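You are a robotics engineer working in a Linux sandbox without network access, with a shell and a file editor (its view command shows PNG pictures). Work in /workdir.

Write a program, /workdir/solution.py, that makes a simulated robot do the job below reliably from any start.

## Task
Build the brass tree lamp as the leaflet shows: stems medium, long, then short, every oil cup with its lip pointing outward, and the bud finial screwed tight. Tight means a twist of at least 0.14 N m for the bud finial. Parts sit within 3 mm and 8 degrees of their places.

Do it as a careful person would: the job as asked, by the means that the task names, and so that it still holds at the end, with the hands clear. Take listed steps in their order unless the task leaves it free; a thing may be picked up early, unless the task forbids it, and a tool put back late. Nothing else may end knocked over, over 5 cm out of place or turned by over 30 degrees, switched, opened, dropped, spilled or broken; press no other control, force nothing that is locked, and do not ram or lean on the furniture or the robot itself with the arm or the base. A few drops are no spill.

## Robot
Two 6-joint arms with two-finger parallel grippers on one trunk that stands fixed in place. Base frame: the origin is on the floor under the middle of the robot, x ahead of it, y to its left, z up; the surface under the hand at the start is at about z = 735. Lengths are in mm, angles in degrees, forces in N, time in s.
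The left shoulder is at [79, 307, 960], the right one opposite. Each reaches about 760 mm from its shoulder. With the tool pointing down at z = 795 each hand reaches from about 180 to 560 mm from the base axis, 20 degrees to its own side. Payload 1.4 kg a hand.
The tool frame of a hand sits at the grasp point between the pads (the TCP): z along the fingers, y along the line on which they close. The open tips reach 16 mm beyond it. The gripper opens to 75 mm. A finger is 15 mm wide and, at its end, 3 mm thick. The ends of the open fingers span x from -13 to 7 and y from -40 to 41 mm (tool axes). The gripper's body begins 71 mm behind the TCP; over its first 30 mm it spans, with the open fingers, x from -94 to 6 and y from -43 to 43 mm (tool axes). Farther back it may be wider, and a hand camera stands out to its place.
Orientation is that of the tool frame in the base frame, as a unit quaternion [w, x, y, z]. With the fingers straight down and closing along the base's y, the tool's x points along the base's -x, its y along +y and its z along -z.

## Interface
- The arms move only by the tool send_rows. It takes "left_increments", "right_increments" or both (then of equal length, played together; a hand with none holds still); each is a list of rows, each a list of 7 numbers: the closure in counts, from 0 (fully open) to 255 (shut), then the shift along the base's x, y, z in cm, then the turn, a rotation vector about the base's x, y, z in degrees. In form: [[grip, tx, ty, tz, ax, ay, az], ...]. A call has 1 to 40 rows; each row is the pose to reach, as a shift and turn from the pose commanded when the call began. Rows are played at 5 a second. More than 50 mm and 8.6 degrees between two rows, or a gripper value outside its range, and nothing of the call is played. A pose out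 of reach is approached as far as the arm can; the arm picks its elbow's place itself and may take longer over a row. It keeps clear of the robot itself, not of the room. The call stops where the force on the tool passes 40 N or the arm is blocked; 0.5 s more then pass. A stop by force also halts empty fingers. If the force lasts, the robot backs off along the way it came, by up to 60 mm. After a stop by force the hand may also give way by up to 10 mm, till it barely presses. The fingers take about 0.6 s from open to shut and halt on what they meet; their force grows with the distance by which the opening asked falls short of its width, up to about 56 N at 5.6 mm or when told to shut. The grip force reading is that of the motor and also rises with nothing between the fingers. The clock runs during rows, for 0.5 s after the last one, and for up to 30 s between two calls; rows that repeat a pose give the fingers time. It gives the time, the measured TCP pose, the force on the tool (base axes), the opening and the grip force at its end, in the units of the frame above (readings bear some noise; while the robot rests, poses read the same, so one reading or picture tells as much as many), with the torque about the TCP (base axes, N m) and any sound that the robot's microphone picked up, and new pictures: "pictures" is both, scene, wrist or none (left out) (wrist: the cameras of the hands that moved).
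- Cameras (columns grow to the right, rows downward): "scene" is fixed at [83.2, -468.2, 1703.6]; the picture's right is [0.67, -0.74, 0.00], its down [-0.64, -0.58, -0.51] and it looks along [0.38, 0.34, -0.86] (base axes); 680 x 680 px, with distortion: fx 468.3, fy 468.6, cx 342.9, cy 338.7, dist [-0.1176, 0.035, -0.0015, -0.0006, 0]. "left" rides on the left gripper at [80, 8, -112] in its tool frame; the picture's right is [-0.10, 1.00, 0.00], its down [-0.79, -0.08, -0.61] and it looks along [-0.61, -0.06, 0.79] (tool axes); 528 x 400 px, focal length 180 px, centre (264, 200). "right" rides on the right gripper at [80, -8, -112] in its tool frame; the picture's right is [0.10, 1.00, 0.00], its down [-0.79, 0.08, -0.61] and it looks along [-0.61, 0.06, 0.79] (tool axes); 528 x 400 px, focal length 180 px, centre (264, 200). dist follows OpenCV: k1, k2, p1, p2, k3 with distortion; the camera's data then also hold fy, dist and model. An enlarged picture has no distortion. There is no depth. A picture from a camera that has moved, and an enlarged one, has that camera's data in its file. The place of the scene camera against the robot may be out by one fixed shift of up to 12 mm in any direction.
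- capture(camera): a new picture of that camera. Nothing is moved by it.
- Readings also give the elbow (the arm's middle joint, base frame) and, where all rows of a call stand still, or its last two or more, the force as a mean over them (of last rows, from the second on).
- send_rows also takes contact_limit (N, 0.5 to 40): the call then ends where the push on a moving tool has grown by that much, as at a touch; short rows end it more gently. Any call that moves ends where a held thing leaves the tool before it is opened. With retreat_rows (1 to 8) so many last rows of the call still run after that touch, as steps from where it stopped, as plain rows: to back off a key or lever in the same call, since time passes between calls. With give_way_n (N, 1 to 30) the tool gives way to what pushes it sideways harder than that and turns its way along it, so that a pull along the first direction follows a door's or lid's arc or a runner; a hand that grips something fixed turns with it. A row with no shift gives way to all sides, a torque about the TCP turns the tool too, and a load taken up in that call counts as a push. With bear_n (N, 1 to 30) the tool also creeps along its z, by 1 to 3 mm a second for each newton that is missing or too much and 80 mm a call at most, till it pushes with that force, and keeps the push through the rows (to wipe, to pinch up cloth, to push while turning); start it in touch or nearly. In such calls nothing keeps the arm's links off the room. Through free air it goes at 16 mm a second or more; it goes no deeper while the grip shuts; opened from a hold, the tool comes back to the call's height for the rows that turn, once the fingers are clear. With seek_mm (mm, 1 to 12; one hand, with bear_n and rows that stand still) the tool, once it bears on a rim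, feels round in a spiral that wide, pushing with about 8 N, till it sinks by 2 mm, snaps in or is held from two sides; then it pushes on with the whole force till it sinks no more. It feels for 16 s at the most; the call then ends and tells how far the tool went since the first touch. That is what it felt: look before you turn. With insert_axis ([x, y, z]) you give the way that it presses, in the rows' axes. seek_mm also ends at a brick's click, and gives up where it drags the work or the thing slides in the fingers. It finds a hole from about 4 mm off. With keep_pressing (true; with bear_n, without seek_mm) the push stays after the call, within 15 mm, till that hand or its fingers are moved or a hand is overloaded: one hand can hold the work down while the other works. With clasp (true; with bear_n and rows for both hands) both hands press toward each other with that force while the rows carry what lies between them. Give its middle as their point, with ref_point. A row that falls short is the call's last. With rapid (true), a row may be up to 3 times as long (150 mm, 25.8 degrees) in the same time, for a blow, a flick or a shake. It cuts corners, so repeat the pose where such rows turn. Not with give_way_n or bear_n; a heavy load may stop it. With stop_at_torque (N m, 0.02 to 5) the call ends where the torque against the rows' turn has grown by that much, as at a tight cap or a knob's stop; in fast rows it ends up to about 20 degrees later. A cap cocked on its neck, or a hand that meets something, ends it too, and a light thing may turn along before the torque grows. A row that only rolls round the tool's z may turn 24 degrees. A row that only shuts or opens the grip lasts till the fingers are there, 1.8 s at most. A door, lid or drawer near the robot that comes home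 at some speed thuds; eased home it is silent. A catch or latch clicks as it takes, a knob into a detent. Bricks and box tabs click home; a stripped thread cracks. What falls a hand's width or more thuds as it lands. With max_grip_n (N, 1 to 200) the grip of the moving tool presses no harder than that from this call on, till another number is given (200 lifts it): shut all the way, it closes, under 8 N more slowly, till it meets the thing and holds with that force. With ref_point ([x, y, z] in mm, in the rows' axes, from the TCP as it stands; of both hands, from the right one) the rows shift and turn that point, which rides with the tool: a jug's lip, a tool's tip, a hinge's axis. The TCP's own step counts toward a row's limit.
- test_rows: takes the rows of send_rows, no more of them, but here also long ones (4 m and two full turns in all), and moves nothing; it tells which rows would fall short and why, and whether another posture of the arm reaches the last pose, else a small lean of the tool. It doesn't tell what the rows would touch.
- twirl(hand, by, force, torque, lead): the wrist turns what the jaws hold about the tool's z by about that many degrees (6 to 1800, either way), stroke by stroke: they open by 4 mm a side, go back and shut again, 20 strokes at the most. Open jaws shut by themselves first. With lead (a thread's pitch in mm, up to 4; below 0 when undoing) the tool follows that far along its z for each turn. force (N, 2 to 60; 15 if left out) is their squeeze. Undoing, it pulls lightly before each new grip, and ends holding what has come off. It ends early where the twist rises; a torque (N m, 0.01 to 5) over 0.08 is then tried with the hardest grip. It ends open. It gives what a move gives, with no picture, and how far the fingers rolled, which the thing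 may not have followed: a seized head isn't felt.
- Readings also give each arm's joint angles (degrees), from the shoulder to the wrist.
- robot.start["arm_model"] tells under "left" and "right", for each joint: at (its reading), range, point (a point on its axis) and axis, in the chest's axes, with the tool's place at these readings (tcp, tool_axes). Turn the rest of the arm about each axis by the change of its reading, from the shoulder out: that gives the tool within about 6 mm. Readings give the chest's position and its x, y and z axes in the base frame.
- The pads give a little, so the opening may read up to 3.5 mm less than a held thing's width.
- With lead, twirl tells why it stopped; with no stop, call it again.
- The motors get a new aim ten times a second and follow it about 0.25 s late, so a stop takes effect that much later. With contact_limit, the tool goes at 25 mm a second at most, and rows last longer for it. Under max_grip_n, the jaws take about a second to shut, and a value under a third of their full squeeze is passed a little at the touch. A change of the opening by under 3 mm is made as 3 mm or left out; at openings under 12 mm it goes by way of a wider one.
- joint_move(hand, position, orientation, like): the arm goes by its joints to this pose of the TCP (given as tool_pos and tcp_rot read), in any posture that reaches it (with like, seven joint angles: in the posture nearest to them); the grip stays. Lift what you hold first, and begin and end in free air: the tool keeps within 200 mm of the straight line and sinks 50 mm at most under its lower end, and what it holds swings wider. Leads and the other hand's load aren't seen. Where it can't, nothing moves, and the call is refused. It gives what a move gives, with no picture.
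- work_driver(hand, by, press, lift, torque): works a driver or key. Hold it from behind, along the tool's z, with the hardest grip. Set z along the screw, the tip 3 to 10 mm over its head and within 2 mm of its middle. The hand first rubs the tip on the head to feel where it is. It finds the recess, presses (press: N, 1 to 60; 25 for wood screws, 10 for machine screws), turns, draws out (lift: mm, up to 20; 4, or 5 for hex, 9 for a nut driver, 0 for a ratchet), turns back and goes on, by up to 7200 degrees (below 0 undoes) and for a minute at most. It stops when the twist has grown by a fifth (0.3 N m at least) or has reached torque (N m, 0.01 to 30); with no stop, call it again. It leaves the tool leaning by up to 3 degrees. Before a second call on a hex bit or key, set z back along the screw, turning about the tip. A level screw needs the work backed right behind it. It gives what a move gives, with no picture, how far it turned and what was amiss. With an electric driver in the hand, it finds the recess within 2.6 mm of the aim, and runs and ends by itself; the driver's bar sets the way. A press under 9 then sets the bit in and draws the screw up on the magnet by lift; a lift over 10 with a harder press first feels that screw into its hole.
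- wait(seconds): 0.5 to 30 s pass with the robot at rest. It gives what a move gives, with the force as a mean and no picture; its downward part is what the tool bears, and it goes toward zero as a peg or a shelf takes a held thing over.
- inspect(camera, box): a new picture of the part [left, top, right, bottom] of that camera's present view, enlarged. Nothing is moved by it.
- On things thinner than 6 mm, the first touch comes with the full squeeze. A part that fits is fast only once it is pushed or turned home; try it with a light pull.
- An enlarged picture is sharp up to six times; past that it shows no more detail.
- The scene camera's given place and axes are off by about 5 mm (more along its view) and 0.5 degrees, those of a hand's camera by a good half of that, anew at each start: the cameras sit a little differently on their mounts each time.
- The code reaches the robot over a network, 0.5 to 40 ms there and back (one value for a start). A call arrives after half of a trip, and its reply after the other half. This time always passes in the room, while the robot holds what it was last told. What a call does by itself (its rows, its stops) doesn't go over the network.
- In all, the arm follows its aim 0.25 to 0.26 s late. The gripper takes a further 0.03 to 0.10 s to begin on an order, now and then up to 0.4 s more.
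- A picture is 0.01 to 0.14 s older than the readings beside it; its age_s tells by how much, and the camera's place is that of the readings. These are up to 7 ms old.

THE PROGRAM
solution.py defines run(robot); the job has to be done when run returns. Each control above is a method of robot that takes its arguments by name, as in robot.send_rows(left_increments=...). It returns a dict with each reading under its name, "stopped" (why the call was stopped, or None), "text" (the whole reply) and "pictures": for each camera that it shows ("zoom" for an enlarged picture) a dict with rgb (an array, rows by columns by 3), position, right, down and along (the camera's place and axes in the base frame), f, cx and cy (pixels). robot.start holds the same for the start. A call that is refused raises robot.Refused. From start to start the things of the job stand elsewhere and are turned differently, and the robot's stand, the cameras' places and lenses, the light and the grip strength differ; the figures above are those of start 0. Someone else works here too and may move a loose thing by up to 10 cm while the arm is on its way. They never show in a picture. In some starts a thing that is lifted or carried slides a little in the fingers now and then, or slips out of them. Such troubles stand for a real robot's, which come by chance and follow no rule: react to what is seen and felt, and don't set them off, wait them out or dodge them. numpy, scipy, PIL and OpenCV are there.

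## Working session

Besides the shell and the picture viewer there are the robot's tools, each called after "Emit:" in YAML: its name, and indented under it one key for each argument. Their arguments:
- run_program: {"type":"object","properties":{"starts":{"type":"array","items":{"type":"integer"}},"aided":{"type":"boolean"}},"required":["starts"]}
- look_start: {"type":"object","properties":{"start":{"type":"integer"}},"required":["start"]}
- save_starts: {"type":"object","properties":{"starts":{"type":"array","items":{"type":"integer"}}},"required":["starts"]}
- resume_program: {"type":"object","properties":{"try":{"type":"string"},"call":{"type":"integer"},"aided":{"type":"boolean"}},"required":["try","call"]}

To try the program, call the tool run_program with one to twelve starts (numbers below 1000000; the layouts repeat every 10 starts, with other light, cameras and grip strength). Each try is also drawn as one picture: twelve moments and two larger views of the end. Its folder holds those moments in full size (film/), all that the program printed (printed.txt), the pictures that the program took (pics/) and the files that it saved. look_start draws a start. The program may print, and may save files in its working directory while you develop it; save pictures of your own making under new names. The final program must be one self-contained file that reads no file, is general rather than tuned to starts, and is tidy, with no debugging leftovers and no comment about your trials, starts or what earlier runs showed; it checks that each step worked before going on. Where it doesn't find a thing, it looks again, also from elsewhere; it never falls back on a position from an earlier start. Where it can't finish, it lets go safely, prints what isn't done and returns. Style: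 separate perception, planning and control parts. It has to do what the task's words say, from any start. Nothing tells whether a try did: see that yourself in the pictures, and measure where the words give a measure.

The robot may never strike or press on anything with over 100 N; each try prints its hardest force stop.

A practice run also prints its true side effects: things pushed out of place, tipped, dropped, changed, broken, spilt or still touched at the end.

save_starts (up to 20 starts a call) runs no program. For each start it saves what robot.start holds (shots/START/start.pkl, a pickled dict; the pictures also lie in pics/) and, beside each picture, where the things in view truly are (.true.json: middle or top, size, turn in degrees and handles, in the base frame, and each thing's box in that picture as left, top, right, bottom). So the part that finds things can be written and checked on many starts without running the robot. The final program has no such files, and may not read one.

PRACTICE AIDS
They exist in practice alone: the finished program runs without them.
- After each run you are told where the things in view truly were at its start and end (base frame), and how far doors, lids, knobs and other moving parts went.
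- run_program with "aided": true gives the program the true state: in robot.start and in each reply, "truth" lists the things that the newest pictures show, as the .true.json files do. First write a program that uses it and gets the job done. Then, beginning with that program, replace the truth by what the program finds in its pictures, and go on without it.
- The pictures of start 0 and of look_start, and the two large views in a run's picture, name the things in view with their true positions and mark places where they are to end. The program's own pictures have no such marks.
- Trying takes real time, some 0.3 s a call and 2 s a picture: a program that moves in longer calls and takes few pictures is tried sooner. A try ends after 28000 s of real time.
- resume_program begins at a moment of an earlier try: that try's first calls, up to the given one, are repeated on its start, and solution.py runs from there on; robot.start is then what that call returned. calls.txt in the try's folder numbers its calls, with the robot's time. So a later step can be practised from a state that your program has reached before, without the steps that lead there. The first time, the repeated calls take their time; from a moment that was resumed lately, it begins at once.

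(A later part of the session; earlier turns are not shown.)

```bash
cd /workdir; cat dev/src/d_planning.py
```

```text
# ======================================================================================
# Planning: the work place, grasps, moves, views and paths
# ======================================================================================

CLEAR_ENOUGH = 14.0
LEAST_ROOM = -1.0
HOVER_Z = 850.0
STOP_COST = 7.0
CHANCE = np.random.default_rng(0)
GRIP_POINT = np.array([-3.0, 0.0, 7.5])
AROUND = np.arange(0.0, 360.0, 10.0)
LEANS = np.array([8, 16, 24, 32, 39, 45, 51, 54, 57, 60, 66, 74, 82.0])
LEVEL_GRIPS = tool_attitude(AROUND[::2, None], np.arange(-50, 60, 6.0)).reshape(-1, 4, 4)
PITCHES = np.concatenate([np.r_[-90, -LEANS[::-1], 0, LEANS] + half for half in (0, 180)])


class Obstacles:
    """What an arm has to stay clear of: convex solids, and clusters of points on smaller things."""

    def __init__(self, solids, clusters):
        self.solids, self.clusters = solids, clusters
        self.centres = (clusters.max(1) + clusters.min(1)) / 2
        self.radii = norm(clusters - self.centres[:, None]).max(1)

    def clearance(self, shells, enough=CLEAR_ENOUGH):
        """The least distance, up to enough, for each of many postures given as (poses, Shell) pairs."""
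        least = np.full(len(shells[0][0]), enough)
        for poses, shell in shells:
            live = np.flatnonzero(least > -5)
            middles, radius = apply(poses[live], shell.middle[None])[:, 0], shell.radius + enough
            for solid in self.solids:
                rows = live[solid.distance(middles) < radius]
                least[rows] = np.minimum(least[rows], solid.distance(apply(poses[rows], shell.points)).min(1))
            rows, columns = np.nonzero((cdist(middles, self.centres) < radius + self.radii) & (least[live, None] > -5))
            rows = live[rows]
            local = ((self.centres[columns] - poses[rows, :3, 3])[:, None] @ poses[rows, :3, :3])[:, 0]
            for solid in shell.solids:
                near = solid.distance(local) - self.radii[columns] < least[rows]
                frames = poses[rows[near]]
                points = (self.clusters[columns[near]] - frames[:, None, :3, 3]) @ frames[:, :3, :3]
                np.minimum.at(least, rows[near], solid.distance(points).min(1))
        return least

    def blocking(self, eyes, target):
        """How many clusters lie on the line of sight from each eye to the target."""
        rays, offsets = eyes - target, self.centres - target
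        along = rays / norm(rays)[:, None] @ offsets.T
        across = np.sqrt(np.maximum(norm(offsets) ** 2 - along ** 2, 0))
        return ((along > 35) & (along < norm(rays)[:, None]) & (across < self.radii + 8)).sum(1)


class Scene:
    """What is known of the work place."""

    def __init__(self):
        self.work_board = self.parts_board = self.foot = None
        self.loose, self.fitted = [], []
        self.strays, self.failed_grasps = [], []

    @property
    def boards(self):
        return [board for board in (self.work_board, self.parts_board) if board is not None]

    @property
    def lamp(self):
        return [self.foot] + self.fitted if self.foot else []

    @property
    def pegs(self):
        return apply(self.work_board.pose, np.c_[PEGS, np.zeros(len(PEGS))])

    @property
    def zone(self):
        """Where loose parts can be."""
        return Convex(apply(self.work_board.pose, box((-260, 235), (-380, 765), (-60, 100))))

    @property
    def leaflet(self):
        return Body([np.vstack([box([x], (-235, 235), [z]) for x, z in ((122, -12), (122, 40), (235, 290))])],
                    self.parts_board.pose)

    @property
    def ledges(self):
        """The boards as solids that hide what lies on the table behind them."""
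        return [Convex(apply(board.pose, np.vstack([board.pieces[0] - depth * UP for depth in (1.5, 20)])))
                for board in self.boards]

    def edge_distance(self, point):
        """How far the point lies outside the nearest board; negative over one."""
        return min((np.abs(apply(invert(board.pose), point[None])[0]) - board.pieces[0].max(0))[:2].max()
                   for board in self.boards)

    def support(self, point):
        return BOARD_Z if self.edge_distance(point) < 0 else TABLE_Z

    def settled(self, part):
        """A copy of the part that rests exactly on the table or a board, if it is that near to one."""
        gap = part.points[:, 2].min() - self.support(part.middle)
        return Body.of(part.kind, shift(0, 0, -gap * (abs(gap) < 6)) @ part.pose)

    def furniture(self, floor):
        """Solids for the table (filled up to the floor height), the robot's stand and all round the boards."""
        pieces = [box((-500, 1500), (-1500, 1500), (0, floor)), box((-500, 165), (-700, 700), (0, 900))]
        pieces += [box((-100, 140), (y - 55, y + 55), (0, 1010)) for y in (-300, 300)]
        pieces += [apply(board.pose, np.vstack([board.pieces[0], board.pieces[0] - 50 * UP])) for board in self.boards]
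        if self.foot is None:
            pieces.append(box((370, 1500), (-1500, 1500), (0, 1000)))
        else:
            behind = box((232, 900), (-1000, 1500), (-100, 300))
            leaflet = np.vstack([box((116, 300), (330, 770), [-15]), box((215, 300), (330, 770), [290])])
            beside = box((-260, 300), (750, 1200), (-100, 100))
            pieces += [apply(self.work_board.pose, piece) for piece in (behind, leaflet, beside)]
        return [Convex(piece) for piece in pieces]

    def obstacles(self, without=None, floor=TABLE_Z, others=()):
        clusters = [CUP.clusters[:0], *others, *map(clustered, self.strays)]
        clusters += [apply(body.pose, body.kind.clusters) for body in self.lamp + self.loose if body is not without]
        if self.work_board is not None:
            clusters += [clustered(np.vstack([ring(3.5, z, 4) for z in (4, 8, 12)])) + peg for peg in self.pegs]
        return Obstacles(self.furniture(floor), np.concatenate(clusters))

    def finished(self):
        """The scene as it would be with the whole lamp built, and the loose parts still where they are."""
        scene = copy.copy(self)
        scene.fitted = [Body.of(kind, self.seat(kind)) for kind in STACK]
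        scene.fitted += [Body.of(CUP, socket) for crown in scene.fitted for socket in sockets_of(crown)]
        return scene

    def on_rod(self, kind):
        return next((body for body in self.fitted if body.kind is kind), None)

    def near_rod(self, point):
        return self.foot is not None and norm((point - self.foot.pose[:3, 3])[:2]) < 30

    def round_rod(self, part):
        """Whether the rod goes through a part that is held."""
        return self.near_rod(part.middle) and part.pose[2, 3] < self.foot.pose[2, 3] + ROD_HEIGHT

    def cups_on(self, crown):
        """The cup in each of the crown's sockets, or None."""
        return [next((cup for cup in self.fitted if cup.kind is CUP and norm(cup.pose[:3, 3] - socket[:3, 3]) < 20), None)
                for socket in sockets_of(crown)]

    def move_lamp(self, way):
        for body in self.lamp:
            body.pose = shift(way) @ body.pose

    def move_crown(self, crown, rotation):
        """Gives the crown another attitude; its cups go with it."""
        change = make_pose(rotation, crown.pose[:3, 3]) @ invert(crown.pose)
        for body in filter(None, [*self.cups_on(crown), crown]):
            body.pose = change @ body.pose

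    def seat(self, kind):
        """Where a part of the stack belongs on the rod."""
        height = COLLAR_HEIGHT + sum(below.height for below in STACK[:STACK.index(kind)])
        return self.foot.pose @ shift(0, 0, height) @ turn("z", CROWN_YAW.get(kind, 0.0))


def sockets_of(crown):
    """The poses of a crown's cups, each with its lip outward."""
    count = crown.kind.folds if crown.kind.reach else 0
    return [crown.pose @ turn("z", 360.0 * k / count) @ shift(crown.kind.reach, 0, SOCKET_FLOOR) for k in range(count)]


def sits_well(part, pose):
    """Whether a part that is measured at the pose is in its place on the lamp."""
    error = twist_between(part.pose, pose)
    if part.kind is CUP:
        return norm(error[:2]) < 6 and abs(error[2]) < 4.5 and norm(error[3:5]) < 4 and abs(error[5]) < 3.5
    return norm(error[3:5]) < 7 and abs(error[5]) < 6


class Grasps:
    """All the grasps of one kind of part, as a table of tool poses in the part's frame.

    Rows go round the part's axis. Columns pitch the hand against that axis; the last two take the part by its ends.
    """

    def __init__(self, kind):
        self.kind = kind
        across = shift(0, 0, kind.grip_height) @ tool_attitude(0.0, PITCHES)
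        by_ends = shift(kind.middle) @ tool_attitude(0.0, 90.0) @ turn("z", [90.0, -90.0])
        self.poses = turn("z", AROUND)[:, None] @ np.concatenate([across, by_ends]) @ shift(-GRIP_POINT)
        self.widths = np.tile(np.r_[[kind.grip_width] * len(PITCHES), kind.height, kind.height], (len(AROUND), 1))
        self.openings = np.minimum(self.widths + 15, MAX_OPENING)
        extras = Obstacles([], kind.extra_clusters)
        room = np.min([extras.clearance(hand_shells(self.poses.reshape(-1, 4, 4), openings.ravel()))
                       for openings in (self.openings, self.widths)], 0)
        self.costs = crowding_cost(room).reshape(self.widths.shape) / 2
        self.costs[:, -2:] += 4 if 90 in kind.tilts else np.inf

    def merged(self, costs):
        """Each grasp's least cost among those that the part's symmetry makes equal to it."""
        if self.kind.reversible:
            across = np.roll(costs[:, :-2], len(PITCHES) // 2, 1)
            costs = np.minimum(costs, np.hstack([across, costs[:, :-3:-1]]))
        folds = self.kind.folds or len(AROUND)
        return np.tile(costs.reshape(folds, -1, costs.shape[1]).min(0), (folds, 1))


def hover_height(pose):
    """The height at which the hand waits over a part at this pose."""
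    return max(HOVER_Z, pose[2, 3] + 65)


def grip_z(tools):
    return apply(tools, GRIP_POINT[None])[..., 0, 2]


def raised(tools, height):
    """The tool poses lifted till their grip points are at that height at least."""
    return shift(0.0, 0.0, np.maximum(height - grip_z(tools), 0)) @ tools


def crowding_cost(clearance, least=LEAST_ROOM):
    room = np.maximum(clearance - least, 0)
    return np.where(room > 0, 60 / (room + 2) - 60 / (CLEAR_ENOUGH - least + 2), np.inf)


@functools.cache
def grasps_of(kind):
    return Grasps(kind)


def tool_costs(model, obstacles, tools, openings, heights, least_room=LEAST_ROOM):
    """How awkward each tool pose is, the way up through the heights (of the grip point) included."""
    heights = (0, *heights, min(heights) - 22, min(heights) - 44, min(heights) - 66)
    joints = np.array([model.joints_for(raised(tools, height)) for height in heights])
    leeway = model.leeway(joints).min(0)
    room = np.where(leeway > least_room + 3, CLEAR_ENOUGH, least_room)
    for level in joints:
        live = room > least_room
        room[live] = np.minimum(room[live], obstacles.clearance(model.shells(level[live], openings[live])))
    posture = np.nan_to_num((joints[0, :, 4] / 60) ** 2 + (joints[0, :, 5] / 120) ** 2)
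    return crowding_cost(room, least_room) + 12 / np.clip(leeway, 0.5, 15) + posture + 8 * np.abs(tools[:, 2, 1])


def grasp_costs(model, obstacles, kind, pose, heights=None, slant=np.eye(4)):
    """The table of costs for holding a part at that pose with each of its grasps.

    A cup is hard to measure from the side, so grasps that bring the camera low cost more for it.
    """
    grasps = grasps_of(kind)
    tools = pose @ grasps.poses @ slant
    live = np.isfinite(grasps.costs).any(0) & (np.abs(tools[..., 2, 1]) < 0.55) & (tools[..., 2, 2] < 0.1)
    costs = np.full(live.shape, np.inf)
    costs[live] = tool_costs(model, obstacles, tools[live], grasps.openings[live], heights or [hover_height(pose)])
    grazing = np.degrees(np.arcsin(-tools[..., 2, 0].clip(-1, 0))) - 33
    return costs + 0.3 * np.maximum(grazing, 0) * (kind is CUP)


def fitting_costs(model, obstacles, kind, pose, heights):
    """The same for fitting a part. Grasps from which the camera cannot look under it cost more."""
    camera_rise = (pose @ grasps_of(kind).poses)[..., 2, 0]
    blind = 8 * np.maximum(camera_rise, 0) if kind is CUP else 60 * np.maximum(camera_rise + 0.4, 0)
    return 2 * grasp_costs(model, obstacles, kind, pose, heights) + blind


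def picking_costs(model, obstacles, part):
    """The same for taking a part, with the table of grasps: where it is hard to get at, they may slant a little."""
    grasps = grasps_of(part.kind)
    slants, tables = [np.eye(4)], [grasp_costs(model, obstacles, part.kind, part.pose) + grasps.costs]
    if tables[0].min() > 10 and norm(part.middle - model.shoulder[:3, 3]) < 720:
        for twist in box((-5, 0, 5), (-3, 0, 3), (-5, 0, 5)):
            slants.append(nudge(shift(GRIP_POINT), np.r_[twist, 0, 0, 0]) @ shift(-GRIP_POINT))
            costs = grasp_costs(model, obstacles, part.kind, part.pose, slant=slants[-1])
            tables.append(costs + grasps.costs + norm(twist) / 3)
    return np.min(tables, 0), grasps.poses @ np.array(slants)[np.argmin(tables, 0)]


class Move:
    """One arm takes the part with a grasp, and carries it to a stop on the way or, with none, to its goal.

    falls: the part is meant to tip over when it is let go at the stop.
    """

    def __init__(self, arm, part, grasp, index, cost, stop, falls=False):
        grasps = grasps_of(part.kind)
        self.arm, self.part, self.grasp, self.cost, self.stop, self.falls = arm, part, grasp, cost, stop, falls
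        self.width, self.opening = grasps.widths[index], grasps.openings[index]


def free_spots(scene, obstacles, kind, arms, margin):
    """Places, well apart, with level room for a part; those handy for all the arms come first."""
    table_end = scene.work_board.pose[1, 3] - TABLE_END
    spots = box(np.arange(280, 560, 12.0), np.arange(table_end + kind.radius + 60, 300, 12.0), [BOARD_Z])
    room = (cdist(spots[:, :2], obstacles.centres[:, :2]) - obstacles.radii / 2).min(1) - kind.radius
    reach = cdist(spots[:, :2], [arm.model.shoulder[:2, 3] for arm in arms])
    awkward = (((reach - 390) / 90) ** 2).max(1) - np.minimum(room, 90) / 25
    chosen = []
    for index in np.argsort(awkward):
        spot, edge = spots[index], scene.edge_distance(spots[index])
        level = edge < -margin or edge > kind.radius + 8
        if room[index] > 15 and level and all(norm(spot - other) > 70 for other in chosen):
            chosen.append(spot)
            yield np.r_[spot[:2], scene.support(spot)]


def resting_at(kind, attitudes, spot):
    """The poses in which a part, turned like the attitudes, rests with its middle over the spot."""
    centred = shift(-apply(attitudes, kind.middle[None])[..., 0, :]) @ attitudes
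    return shift(spot - UP * apply(centred, kind.corners)[..., 2:].min(-2)) @ centred


def nearest_equal(kind, pose, actual):
    """Of the poses that the part's symmetry makes equal to this one, the nearest to the actual pose."""
    equals = kind.equals(pose)
    return equals[np.argmin(norm(twist_between(actual, equals)))]


def upright_stops(scene, obstacles, part, arms):
    """Stops at which the part stands, as (pose, {arm: table of costs})."""
    kind, merged = part.kind, grasps_of(part.kind).merged
    spots = list(itertools.islice(free_spots(scene, obstacles, kind, arms, 20), 12))
    for spot in spots[:2] + [spot for spot in spots[2:] if spot[2] == BOARD_Z][:2]:
        tables = {arm: grasp_costs(arm.model, obstacles, kind, shift(spot)) for arm in arms}
        for row in range(len(AROUND) // kind.folds if kind.folds else 1):
            yield shift(spot) @ turn("z", AROUND[row]), {arm: merged(np.roll(tables[arm], -row, 0)) for arm in arms}


def lying_stops(scene, obstacles, part, arms):
    """Stops at which the part lies as it does now, but in a better place and direction."""
    kind, merged = part.kind, grasps_of(part.kind).merged
    for spot in itertools.islice(free_spots(scene, obstacles, kind, arms, 40), 1):
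        outward = bearing(spot - arms[-1].model.shoulder[:3, 3]) - bearing(part.pose[:3, 2])
        for angle in np.arange(0, 180 if kind.reversible else 360, 45):
            pose = resting_at(kind, turn("z", outward + angle) @ part.pose, spot)
            yield pose, {arm: merged(grasp_costs(arm.model, obstacles, kind, pose)) for arm in arms}


def plan_tipping(scene, cup, picks, holds):
    """The cheapest move that lays an upturned cup on its side, from where it falls onto its foot or its flank."""
    obstacles, moves = scene.obstacles(cup), []
    for arm, costs in picks.items():
        spots = list(itertools.islice(free_spots(scene, obstacles, CUP, [arm], 50), 2))
        bests = [(row, column) for column in range(costs.shape[1]) for row in np.argsort(costs[:, column])[:3]]
        for index, spot, fall in itertools.product(bests, spots, (2, 12)):
            grasp = holds[arm][index]
            attitudes = LEVEL_GRIPS @ invert(grasp)
            attitudes = attitudes[(tilt_of(attitudes) < 104) & (attitudes[:, 2, 0] > -0.3)]
            if np.isfinite(costs[index]) and len(attitudes):
                poses = resting_at(CUP, attitudes, spot + fall * UP)
                openings = np.full(len(poses), CUP.grip_width + 16)
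                total = tool_costs(arm.model, obstacles, poses @ grasp, openings, [HOVER_Z]) + tilt_of(poses) / 4
                total += costs[index] + fall / 2
                moves.append(Move(arm, cup, grasp, index, total.min(), poses[np.argmin(total)], falls=True))
    return min((move for move in moves if np.isfinite(move.cost)), key=lambda move: move.cost, default=None)


def plan_move(scene, part, goal_costs, builder, helper, early=False):
    """The first move of the cheapest chain of moves to a goal at which the builder's grasps cost so much.

    early: the part is to wait at a stop that stays within reach when the lamp is built.
    """
    kind, grasps = part.kind, grasps_of(part.kind)
    arms = [builder] if part.middle[1] < scene.parts_board.pose[1, 3] - 330 else [builder, helper]
    picks, holds = {}, {}
    for arm in arms:
        picks[arm], holds[arm] = picking_costs(arm.model, scene.obstacles(part), part)
        tools = part.pose @ holds[arm]
        for failed in scene.failed_grasps:
            alike = (norm(tools[..., :3, :3] - failed[:3, :3]).sum(-1) < 0.9) & (norm((tools - failed)[..., :3, 3]) < 30)
            picks[arm] += 5 * alike
    if kind is CUP and tilt_of(part.pose) > 120:
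        return plan_tipping(scene, part, picks, holds)
    never = np.full(goal_costs.shape, np.inf)
    to_goal = {builder: grasps.merged(goal_costs), helper: never}
    by_stops = {arm: never for arm in arms}
    next_stop = {arm: np.zeros(goal_costs.shape, int) for arm in arms}
    stops, least = [], min(pick.min() for pick in picks.values()) + goal_costs.min()

    def cheapest():
        moves = []
        for arm in arms:
            for ahead in [by_stops[arm]] + ([] if early else [to_goal[arm]]):
                costs = picks[arm] + ahead
                index = np.unravel_index(np.argmin(costs), costs.shape)
                if np.isfinite(costs[index]):
                    stop = stops[next_stop[arm][index]][0] if ahead is by_stops[arm] else None
                    moves.append(Move(arm, part, holds[arm][index], index, costs[index], stop))
        return min(moves, key=lambda move: move.cost, default=None)

    for more_stops in (upright_stops, lying_stops)[:2 if tilt_of(part.pose) > 30 else 1]:
        move = cheapest()
        if move is not None and move.cost <= least + STOP_COST * (2 if stops else 1):
            break
        stops += more_stops(scene, (scene.finished() if early else scene).obstacles(part), part, arms)
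        for _, (number, (pose, tables)) in itertools.product(range(2), enumerate(stops)):
            rest = min((tables[arm] + grasps.costs + np.minimum(to_goal[arm], by_stops[arm])).min() for arm in arms)
            for arm in arms:
                costs = tables[arm] + rest + STOP_COST * (1 if tilt_of(pose) < 1 else 1.5)
                next_stop[arm][costs < by_stops[arm]] = number
                by_stops[arm] = np.minimum(by_stops[arm], costs)
    return cheapest()


def best_placing(model, obstacles, poses, in_hand, opening, heights=(HOVER_Z,)):
    """Of several poses for a held part, the one that the arm reaches best; None if it reaches none."""
    tools = poses @ invert(in_hand)
    costs = tool_costs(model, obstacles, tools, np.full(len(tools), opening), heights, least_room=-2.5)
    return poses[np.argmin(costs)] if np.isfinite(costs.min()) else None


def turning_range(model, obstacles, tool, point, opening):
    """The least and the greatest angle by which the hand can swing about the upright line through the point."""
    angles = np.arange(-180, 181, 3.0)
    joints = model.joints_for(turn_about(point, angles) @ tool)
    free = model.leeway(joints) > 3
    free[free] = obstacles.clearance(model.shells(joints[free], opening)) > 1
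    barred = np.r_[-183, angles[~free], 183]
    return min(barred[barred <= 0].max() + 3, 0), max(barred[barred >= 0].min() - 3, 0)


def plan_screwing(model, obstacles, finial, opening):
    """The tool pose on the standing finial from which the hand can swing the farthest, both ways together."""
    point = finial.pose[:3, 3] + FINIAL.grip_height * UP
    pitches = np.array([12, 16, 20, 24, 28, 34, 42.0])
    tools = shift(point) @ tool_attitude(bearing(point - model.shoulder[:3, 3]), pitches) @ shift(-GRIP_POINT)
    return max(tools, key=lambda tool: np.ptp(turning_range(model, obstacles, tool, point, opening)))


def plan_view(model, obstacles, joints, target, azimuth, pitch, distance, roll=None):
    """Joints that show the target in the camera's free field, seen as nearly as may be from that way and distance."""
    grid = np.array(list(itertools.product((0, 15, -15, 30, -30, 50, -50, 75, -75), (0, 10, -10, 20, -20, 35),
                                           (1, 0.8, 1.25, 1.6), (0, 30, -30, 60, -60, 90, -90), (10, 22))))
    side, rise, stretch, spin, aim = grid.T
    rays = tool_attitude(azimuth + side, pitch + rise)
    tools = (shift(target) @ rays @ shift(0.0, 0.0, -distance * stretch) @ turn("z", spin + (roll or 0))
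             @ turn("y", aim) @ shift(-model.mount[:3, 3]))
    options = model.joints_for(tools)
    costs = ((side / 25) ** 2 + (rise / 14) ** 2 + (np.log(stretch) / 0.3) ** 2
             + (spin / (80 if roll is None else 25)) ** 2 + np.nan_to_num(np.abs(options - joints).max(1)) / 100)
    ranked = [i for i in np.argsort(costs) if model.leeway(options[i]) > 4]
    for batch in np.array_split(ranked, len(ranked) // 100 + 1):
        if len(batch):
            room = obstacles.clearance(model.shells(options[batch], MAX_OPENING))
            total = costs[batch] + obstacles.blocking(model.camera(options[batch])[:, :3, 3], target) / 2
            if room.max() >= CLEAR_ENOUGH:
                return options[batch[np.argmin(np.where(room >= CLEAR_ENOUGH, total, np.inf))]]
    return None


def straight_path(model, start, end, step=5.0):
    """Joints along the straight way between two tool poses."""
    twist = twist_between(start, end)
    shares = np.linspace(0, 1, int(max(norm(twist[3:]), 4 * norm(twist[:3])) / step) + 2)
    return model.joints_for(np.array([nudge(start, twist * share) for share in shares]))


def clear_way(model, obstacles, tool, opening):
    """The shift by which an open hand best gets clear of what is between its fingers; zero if it reaches none."""
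    back, level = -tool[:3, 2], -heading(bearing(tool[:3, 1]) - 90)
    ways = [60 * back, 60 * UP + 30 * back, 45 * UP, 45 * UP + 45 * level, 20 * UP + 60 * level]
    paths = [straight_path(model, tool, shift(way) @ tool) for way in ways]
    options = [(round(obstacles.clearance(model.shells(path, opening)).clip(-3, 6).mean(), 1), way)
               for way, path in zip(ways, paths) if model.leeway(path[1:]).min() > 1]
    return max(options, key=lambda option: option[0], default=(0, np.zeros(3)))[1]


def via_postures(model, end):
    """Postures through which the arm may come to, or leave, the end of a path."""
    tool = model.tool(end)
    backed = [model.joints_for(shift(way) @ tool)
              for way in (50 * UP, 110 * UP, 200 * UP, -60 * tool[:3, 2], -130 * tool[:3, 2])]
    folded = [np.r_[end[0], lean, elbow, wrist, end[4:] * share]
              for lean, elbow, wrist in ((-10, 85, 55), (-15, 110, 70), (-25, 80, 45)) for share in (1, 0)]
    aside = [posture + [swing, 0, 0, 0, 0, 0] for posture in (end, backed[0], backed[3], backed[4]) for swing in (-14, 14)]
    return backed + folded + aside


def plan_travel(model, obstacles, start, goal, shells, room, scatter=0):
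    """A path of joints that keeps that much room, less near its ends; None if there is no way.

    shells(joints) tells the solids of the arm and of what it holds.
    scatter: how many postures are drawn by chance round each end, besides the usual ones.
    """
    nodes = [node for end in (start, goal) for node in via_postures(model, end)]
    nodes += [end + CHANCE.normal(size=6) * spread for end in (start, goal) for spread in np.linspace(4, 25, scatter)]
    nodes = np.array([node for node in nodes if model.leeway(node) > 2])
    nodes = [start, goal, *nodes[obstacles.clearance(shells(nodes), room) > min(room, 30) / 3]]
    ends = model.tool(np.array([start, goal]))[:, :3, 3]
    room_at_ends = obstacles.clearance(shells(np.array([start, goal])), room)

    def is_free(a, b):
        joints = np.linspace(a, b, int(np.abs(a - b).max() / 2) + 2)
        wanted = (room_at_ends + cdist(model.tool(joints)[:, :3, 3], ends) * room / 250).min(1)
        return (obstacles.clearance(shells(joints), room) > np.minimum(wanted, room) - 2).all()

    queue, done = [(0.0, 0.0, [0])], set()
    while queue:
        _, length, route = heapq.heappop(queue)
        last = route[-1]
        if last in done or (last != 0 and not is_free(nodes[route[-2]], nodes[last])):
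            continue
        if last == 1:
            return np.array([nodes[i] for i in route])
        done.add(last)
        for i in set(range(len(nodes))) - done:
            longer = length + np.abs(nodes[i] - nodes[last]).max() + 5
            heapq.heappush(queue, (longer + np.abs(nodes[i] - goal).max(), longer, route + [i]))
    return None
```

```bash
cd /workdir; cat dev/src/f_job.py; ps aux | grep -c "ev8"; ps aux | grep python | head
```

```text
# ======================================================================================
# The job: looking, handling and building
# ======================================================================================

VIEW_SIZE, VIEW_FOCAL = np.array([528, 400]), 180.0
CARRY_SQUEEZE = 25.0
SCREW_SQUEEZE = 45.0
SCREW_OPENING = 44.0
SEATING_TORQUE = 0.15
AIMED_TWIST, LEAST_TWIST = 0.30, 0.21
MOST_STROKES = 40
MOST_TRIES = 12
TRAVEL_FLOOR = 800.0
ROOMY_WAYS = [(45.0, 0), (30.0, 0)]
TIGHT_WAYS = [(30.0, 40), (20.0, 40), (12.0, 60)]
PARTS_BOARD_LOOKS = [(-30, -90, -15), (-30, 70, 20), (-120, 0, 0)]
WORK_BOARD_LOOKS = [(-70, 60, -10), (-50, -130, 20), (70, -150, -15), (100, -20, -25), (90, 110, 20)]
HOVER_GAP = 10.0
BOARDS_APART = 560.0
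POSTURE_SPREAD = (0.6, 0.6, 0.6, 4, 4, 4)
IN_HAND_SPREAD = (3, 3, 3, 1.5, 1.5, 1.5)


class Workshop:
    """Both arms and the scene: moves the arms through free air and keeps the scene up to date."""

    def __init__(self, robot):
        self.arms = self.builder, self.helper = Arm(robot, "right"), Arm(robot, "left")
        self.scene = Scene()
        self.last_seen = np.array([480.0, 0.0, BOARD_Z])
        self.false_alarms = []

    def other(self, arm):
        return self.helper if arm is self.builder else self.builder

    @property
    def loads(self):
        return [arm.load for arm in self.arms if arm.held]

    def brass(self, *but):
        """All the brass that is known, but for these bodies."""
        return [body for body in self.scene.lamp + self.scene.loose if body not in but]

    def missing(self):
        """The kinds of the parts whose places are not known."""
        kinds = list(KIT)
        for body in self.scene.fitted + self.scene.loose + self.loads:
            kinds.remove(body.kind)
        return kinds

    def lose(self, part):
        """Notes that a loose part has to be looked for again."""
        self.scene.loose.remove(part)
        self.last_seen = part.middle

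    def other_clusters(self, arm):
        other = self.other(arm)
        return [clustered(np.vstack([apply(pose, shell.points) for pose, shell in other.shells(other.joints)]), 60.0)]

    def follow_free_way(self, arm, goal, attempts):
        """Takes the arm to a posture, by the first of the attempts (room, scatter) that finds a way; tells if one did."""
        for room, scatter in attempts:
            obstacles = self.scene.obstacles(floor=TRAVEL_FLOOR - room / 2, others=self.other_clusters(arm))
            path = plan_travel(arm.model, obstacles, arm.aim, goal, arm.shells, room, scatter)
            if path is not None:
                stopped = arm.follow(path)
                if stopped:
                    raise Setback(f"the {arm.side} arm stopped on its way: {stopped}")
                arm.trust_reading()
                return True
        return False

    def reaches(self, arm, goal, beside_other=False):
        """The same, with the other arm making way if it has to, unless the arm is to work beside it."""
        if arm.model.leeway(goal) < 0:
            return False
        room = Obstacles([], self.other_clusters(arm)[0]).clearance(arm.shells(goal[None]), 60.0)[0]
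        if room < 60 and not beside_other:
            self.park(self.other(arm))
        if self.follow_free_way(arm, goal, ROOMY_WAYS):
            return True
        if not beside_other:
            self.park(self.other(arm))
        return self.follow_free_way(arm, goal, TIGHT_WAYS)

    def travel(self, arm, tool):
        if not self.reaches(arm, arm.model.joints_for(tool)):
            raise Setback(f"no free way for the {arm.side} arm")

    def park(self, arm):
        goal = np.array([15.0 if arm is self.helper else -25.0, -15, 95, 65, 0, 0])
        if np.abs(arm.aim - goal).max() > 3:
            self.follow_free_way(arm, goal, ROOMY_WAYS + TIGHT_WAYS)

    def withdraw(self, arm):
        """Backs the open hand off what it has let go."""
        arm.slide(shift(clear_way(arm.model, self.scene.obstacles(), arm.tool, arm.opening)) @ arm.tool)

    def view(self, arm, target, azimuth, pitch, distance, roll=None, beside_other=False):
        """Brings the arm's camera to bear on the target; tells whether it could."""
        others = self.other_clusters(arm) if beside_other else []
        toward = (arm.model.shoulder - self.other(arm).model.shoulder)[:3, 3] / 20
        obstacles = self.scene.obstacles(floor=TRAVEL_FLOOR + 15, others=others + [other + toward for other in others])
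        goal = plan_view(arm.model, obstacles, arm.aim, target, azimuth, pitch, distance, roll)
        return goal is not None and self.reaches(arm, goal, beside_other)

    def picture(self, arm, points=None, spread=FIXED):
        """A picture that frames the points, or of the whole view."""
        window = None
        if points is not None:
            local = apply(invert(arm.model.camera(arm.joints)), points)
            pixels = (VIEW_SIZE / 2 + VIEW_FOCAL * local[:, :2] / np.maximum(local[:, 2:], 20)).clip(0, VIEW_SIZE)
            size = np.round(VIEW_SIZE * np.clip(((np.ptp(pixels, axis=0) + 24) / VIEW_SIZE).max(), 0.25, 0.6))
            corner = np.round((pixels.max(0) + pixels.min(0) - size) / 2).clip(0, VIEW_SIZE - size)
            window = np.r_[corner, corner + size]
        rgb, focal, centre, joints = arm.shoot(window)
        other = self.other(arm)
        hand = [item for item in hand_shells(arm.model.tool(joints), arm.opening) if item[1] is not CAMERA]
        picture = Picture(rgb, focal, centre, Body([], arm.model.camera(joints), spread),
                          hand, other.model.shells(other.joints, other.opening), self.scene.ledges)
        picture.joints = joints
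        return picture

    def find_mount(self, arm):
        """Measures where the camera sits against the fingers."""
        best = 0.0
        for y, azimuth in ((-40, 0), (-100, -30), (40, 30)):
            tool = shift(300, arm.model.shoulder[1, 3] + y, 900) @ tool_attitude(azimuth, -12.0)
            self.travel(arm, tool)
            rgb, focal, centre, _ = arm.shoot((172, 140, 356, 280))
            picture = Picture(rgb, focal, centre, Body([], arm.read_mount, (0.2, 0.2, 0.2, 3, 3, 3)))
            match = find_mount(picture, arm.opening)
            if match > best:
                best, arm.model.mount = match, picture.eye.pose
            if best > 0.8:
                break

    def learn_posture(self, arm, board=None):
        """Measures where the arm's camera truly is, against the boards and the foot, and refines its model.

        board: one that is to be searched for first, because the model may still be far out. Gives the picture.
        """
        picture = self.picture(arm, spread=(2.5, 2.5, 2.5, 15, 15, 15) if board else POSTURE_SPREAD)
        if board:
            found = find_board(picture, 2 * board.pieces[0].max(0)[:2], board.pose[1, 3])
            if found is None:
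                return picture
            picture.eye.pose = board.pose @ invert(found) @ picture.eye.pose
        scene = self.scene
        marks = scene.boards + [Body.of(FOOT, foot.pose, (0, 0, 0, 1.5, 1.5, 0)) for foot in scene.lamp[:1]]
        fit([picture], marks, (10, 8, 6, 4, 3, 2, 2) if board else (4, 3, 2, 2), scene.fitted + scene.loose + self.loads)
        if max(mark.match for mark in marks) > 0.55:
            arm.model.learn(picture.joints, picture.eye.pose, picture.eye.covariance)
        if scene.foot and arm is self.builder and marks[0].match > 0.6:
            self.follow_foot(picture, marks[-1])
        return picture

    def follow_foot(self, picture, seen):
        """The foot is loose: moves the lamp toward where the foot is seen, and looks round for it if it is not there."""
        scene = self.scene
        if seen.match > 0.6:
            scene.move_lamp((seen.pose - scene.foot.pose)[:3, 3] / 2)
        elif picture.clear_view(scene.foot, scene.fitted + self.loads) > 0.5:
            seen, _ = seek_foot(picture.loosened(0.0), scene.foot.pose, 110, scene.fitted)
            log('FOOT sought %.2f' % seen.match, (seen.pose - scene.foot.pose)[:3, 3])  #dbg
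            if seen.match > 0.7:
                scene.move_lamp((seen.pose - scene.foot.pose)[:3, 3])

    def mind_strays(self, picture):
        """Notes brass that no known part accounts for, so that the arms keep off it till it is examined."""
        scene = self.scene
        unseen = picture.mask([scene.leaflet]) | picture.screened()
        unseen |= cv2.dilate(picture.mask(self.brass() + self.loads), np.ones((15, 15), np.uint8))
        for blob in brass_blobs(picture, unseen, [], scene.zone):
            log('STRAY', blob.spot, 'area %.0f cut %.1f scale %.2f' % (blob.area, blob.cut, blob.scale))  #dbg
            noted = [stray.mean(0) for stray in scene.strays] + self.false_alarms
            steep = angle_between(picture.eye.pose[:3, 3] - blob.spot, UP) < 62
            if steep and blob.area > 600 and blob.scale > 0.55 and all(norm((blob.spot - spot)[:2]) > 35 for spot in noted):
                points = np.vstack([picture.on_plane(blob.pixels, BOARD_Z + height) for height in (5, 15, 25)])
                scene.strays.append(thinned(points, 6.0))
                show('stray', picture, self.brass())  #dbg

    def examine_strays(self):
        while self.scene.strays:
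            spot = self.scene.strays[-1].mean(0)
            if not self.examine(spot, 150):
                self.false_alarms.append(spot)
            self.scene.strays.pop()

    def measure_board(self, size, near_y, aim_y, eye_spread):
        """Finds a board for the first time, against the one that is known already, if any."""
        for azimuth, pitch in ((0, 25), (20, 25), (-20, 25), (0, 40)):
            if self.view(self.builder, np.array([480.0, aim_y, BOARD_Z]), azimuth, pitch, 430, 0):
                picture = self.picture(self.builder, spread=eye_spread)
                found = find_board(picture, size, near_y)
                if found is not None:
                    boards = [board_body(size, found, (0, 0, 4, 20, 20, 0))] + self.scene.boards
                    fit([picture], boards, (12, 10, 8, 6, 4, 3, 2, 2), self.scene.lamp)
                    if min(board.match for board in boards) > 0.5:
                        return board_body(size, boards[0].pose)
        raise Setback("a board is not to be seen")

    def calibrate(self, arm, board):
        """Looks at the board from several sides, to learn how far the arm's readings are out."""
        for azimuth, pitch, distance, roll in ((0, 25, 430, 0), (-30, 35, 420, 45), (-25, 50, 380, -30),
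                                               (0, 55, 400, 0), (30, 50, 380, 30), (35, 30, 420, -45)):
            if self.view(arm, board.pose[:3, 3], azimuth, pitch, distance, roll):
                self.learn_posture(arm, board)
        if len(arm.model.sightings) < 4:
            raise Setback(f"the {arm.side} camera does not see its board well")

    def find_foot(self):
        """Finds the lamp foot on the work board, or finds it again."""
        scene, arm = self.scene, self.builder
        start = scene.foot.pose if scene.foot else scene.work_board.pose @ shift(0, 50, 0)
        for azimuth in (0, -30, 30):
            if self.view(arm, start[:3, 3], azimuth, 40, 400):
                foot, clutter = seek_foot(self.picture(arm), start, 110, scene.fitted)
                fit([self.picture(arm, foot.points)], [foot], (8, 5, 3, 3), clutter)
                if foot.match > 0.55:
                    scene.foot = scene.foot or Body.of(FOOT, foot.pose)
                    scene.move_lamp((foot.pose - scene.foot.pose)[:3, 3])
                    return
        raise Setback("the lamp foot is not to be seen")

    def get_bearings(self):
        scene, builder, helper = self.scene, self.builder, self.helper
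        scene.work_board = scene.parts_board = scene.foot = None
        self.find_mount(builder)
        self.find_mount(helper)
        y = builder.model.shoulder[1, 3]
        scene.work_board = self.measure_board(WORK_BOARD, y, y, (2, 2, 0.5, 5, 5, 12))
        self.calibrate(builder, scene.work_board)
        self.find_foot()
        self.park(helper)
        y = scene.work_board.pose[1, 3]
        scene.parts_board = self.measure_board(PARTS_BOARD, y + BOARDS_APART, y + BOARDS_APART / 2, POSTURE_SPREAD)
        self.calibrate(helper, scene.parts_board)

    def identify(self, *picture_sets):
        """Looks for the parts that are missing, in sets of pictures that show different places."""
        scene, wanted, findings = self.scene, self.missing(), []
        if not wanted:
            return []
        for pictures in picture_sets:
            known = self.brass() + self.loads + [bodies[0] for bodies in findings]
            findings += find_parts(pictures, wanted, known, [scene.leaflet], scene.support, scene.zone)
        found = assign_kinds(findings, wanted)
        scene.loose += found
        [show('find', p, found, scene.lamp) for ps in picture_sets for p in ps]  #dbg
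        [log('  found', b.kind.name, b.middle, 'tilt %.0f yaw %.0f match %.2f' % (tilt_of(b.pose), bearing(b.pose[:3, 0]), b.match)) for b in found]  #dbg
        return found

    def arm_for(self, point):
        return self.helper if point[1] > self.scene.parts_board.pose[1, 3] - 230 else self.builder

    def glance(self, point, azimuth, pitch, distance, radius):
        """A picture, if one can be had, of what lies within the radius round a point."""
        arm = self.arm_for(point)
        if not self.view(arm, point, bearing(point - arm.model.shoulder[:3, 3]) + azimuth, pitch, distance):
            return []
        self.learn_posture(arm)
        return [self.picture(arm, ring(radius, 0, 12) + point)]

    def survey(self):
        """Looks over both boards and round them, and takes stock afresh."""
        scene, picture_sets = self.scene, []
        for board, looks in ((scene.parts_board, PARTS_BOARD_LOOKS), (scene.work_board, WORK_BOARD_LOOKS)):
            picture_sets.append([picture for x, y, azimuth in looks
                                 for picture in self.glance((board.pose @ shift(x, y, 0))[:3, 3], azimuth, 22, 340, 150)])
        scene.loose = []
        self.identify(*picture_sets)

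    def examine(self, point, radius):
        """Looks afresh, from two sides, at what lies round a point; gives the parts that it newly finds."""
        sides = CHANCE.uniform(-15, 15) + np.array([-35, 35])
        pictures = [picture for azimuth in sides for picture in self.glance(point, azimuth, 28, 170 + radius, radius)]
        self.forget_absent(pictures)
        return self.identify(pictures)

    def confirm(self, part):
        """Looks closely at a part that was found from afar."""
        self.scene.loose.remove(part)
        self.examine(part.middle, part.kind.radius + 20)
        if part.kind in self.missing() and all(norm(part.middle - other.middle) > 22 for other in self.scene.loose):
            self.scene.loose.append(part)

    def forget_absent(self, pictures):
        """Drops the loose parts that the pictures show not to be in their places."""
        for part in list(self.scene.loose):
            others = self.brass(part) + self.loads
            views = [picture for picture in pictures if picture.clear_view(part, others) > 0.7]
            if views and max(measured(view, part, 8, resting_spread(part.pose), others).match for view in views) < 0.45:
                self.scene.loose.remove(part)

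    def search(self, kind):
        """Looks where a part was last seen, then farther and farther off, till none of that kind is missing."""
        near = np.r_[self.last_seen[:2], BOARD_Z]
        spots = apply(self.scene.work_board.pose, box((-130, 90), np.arange(-260, 700, 170), [0]))
        for spot in [near] + sorted(spots, key=lambda spot: norm(spot - near)):
            if kind in self.missing():
                for part in self.examine(spot, 150):
                    if part in self.scene.loose:
                        self.confirm(part)


3
agent    10964  0.0  0.0   4320  2676 ?        S    03:39   0:00 grep python
```

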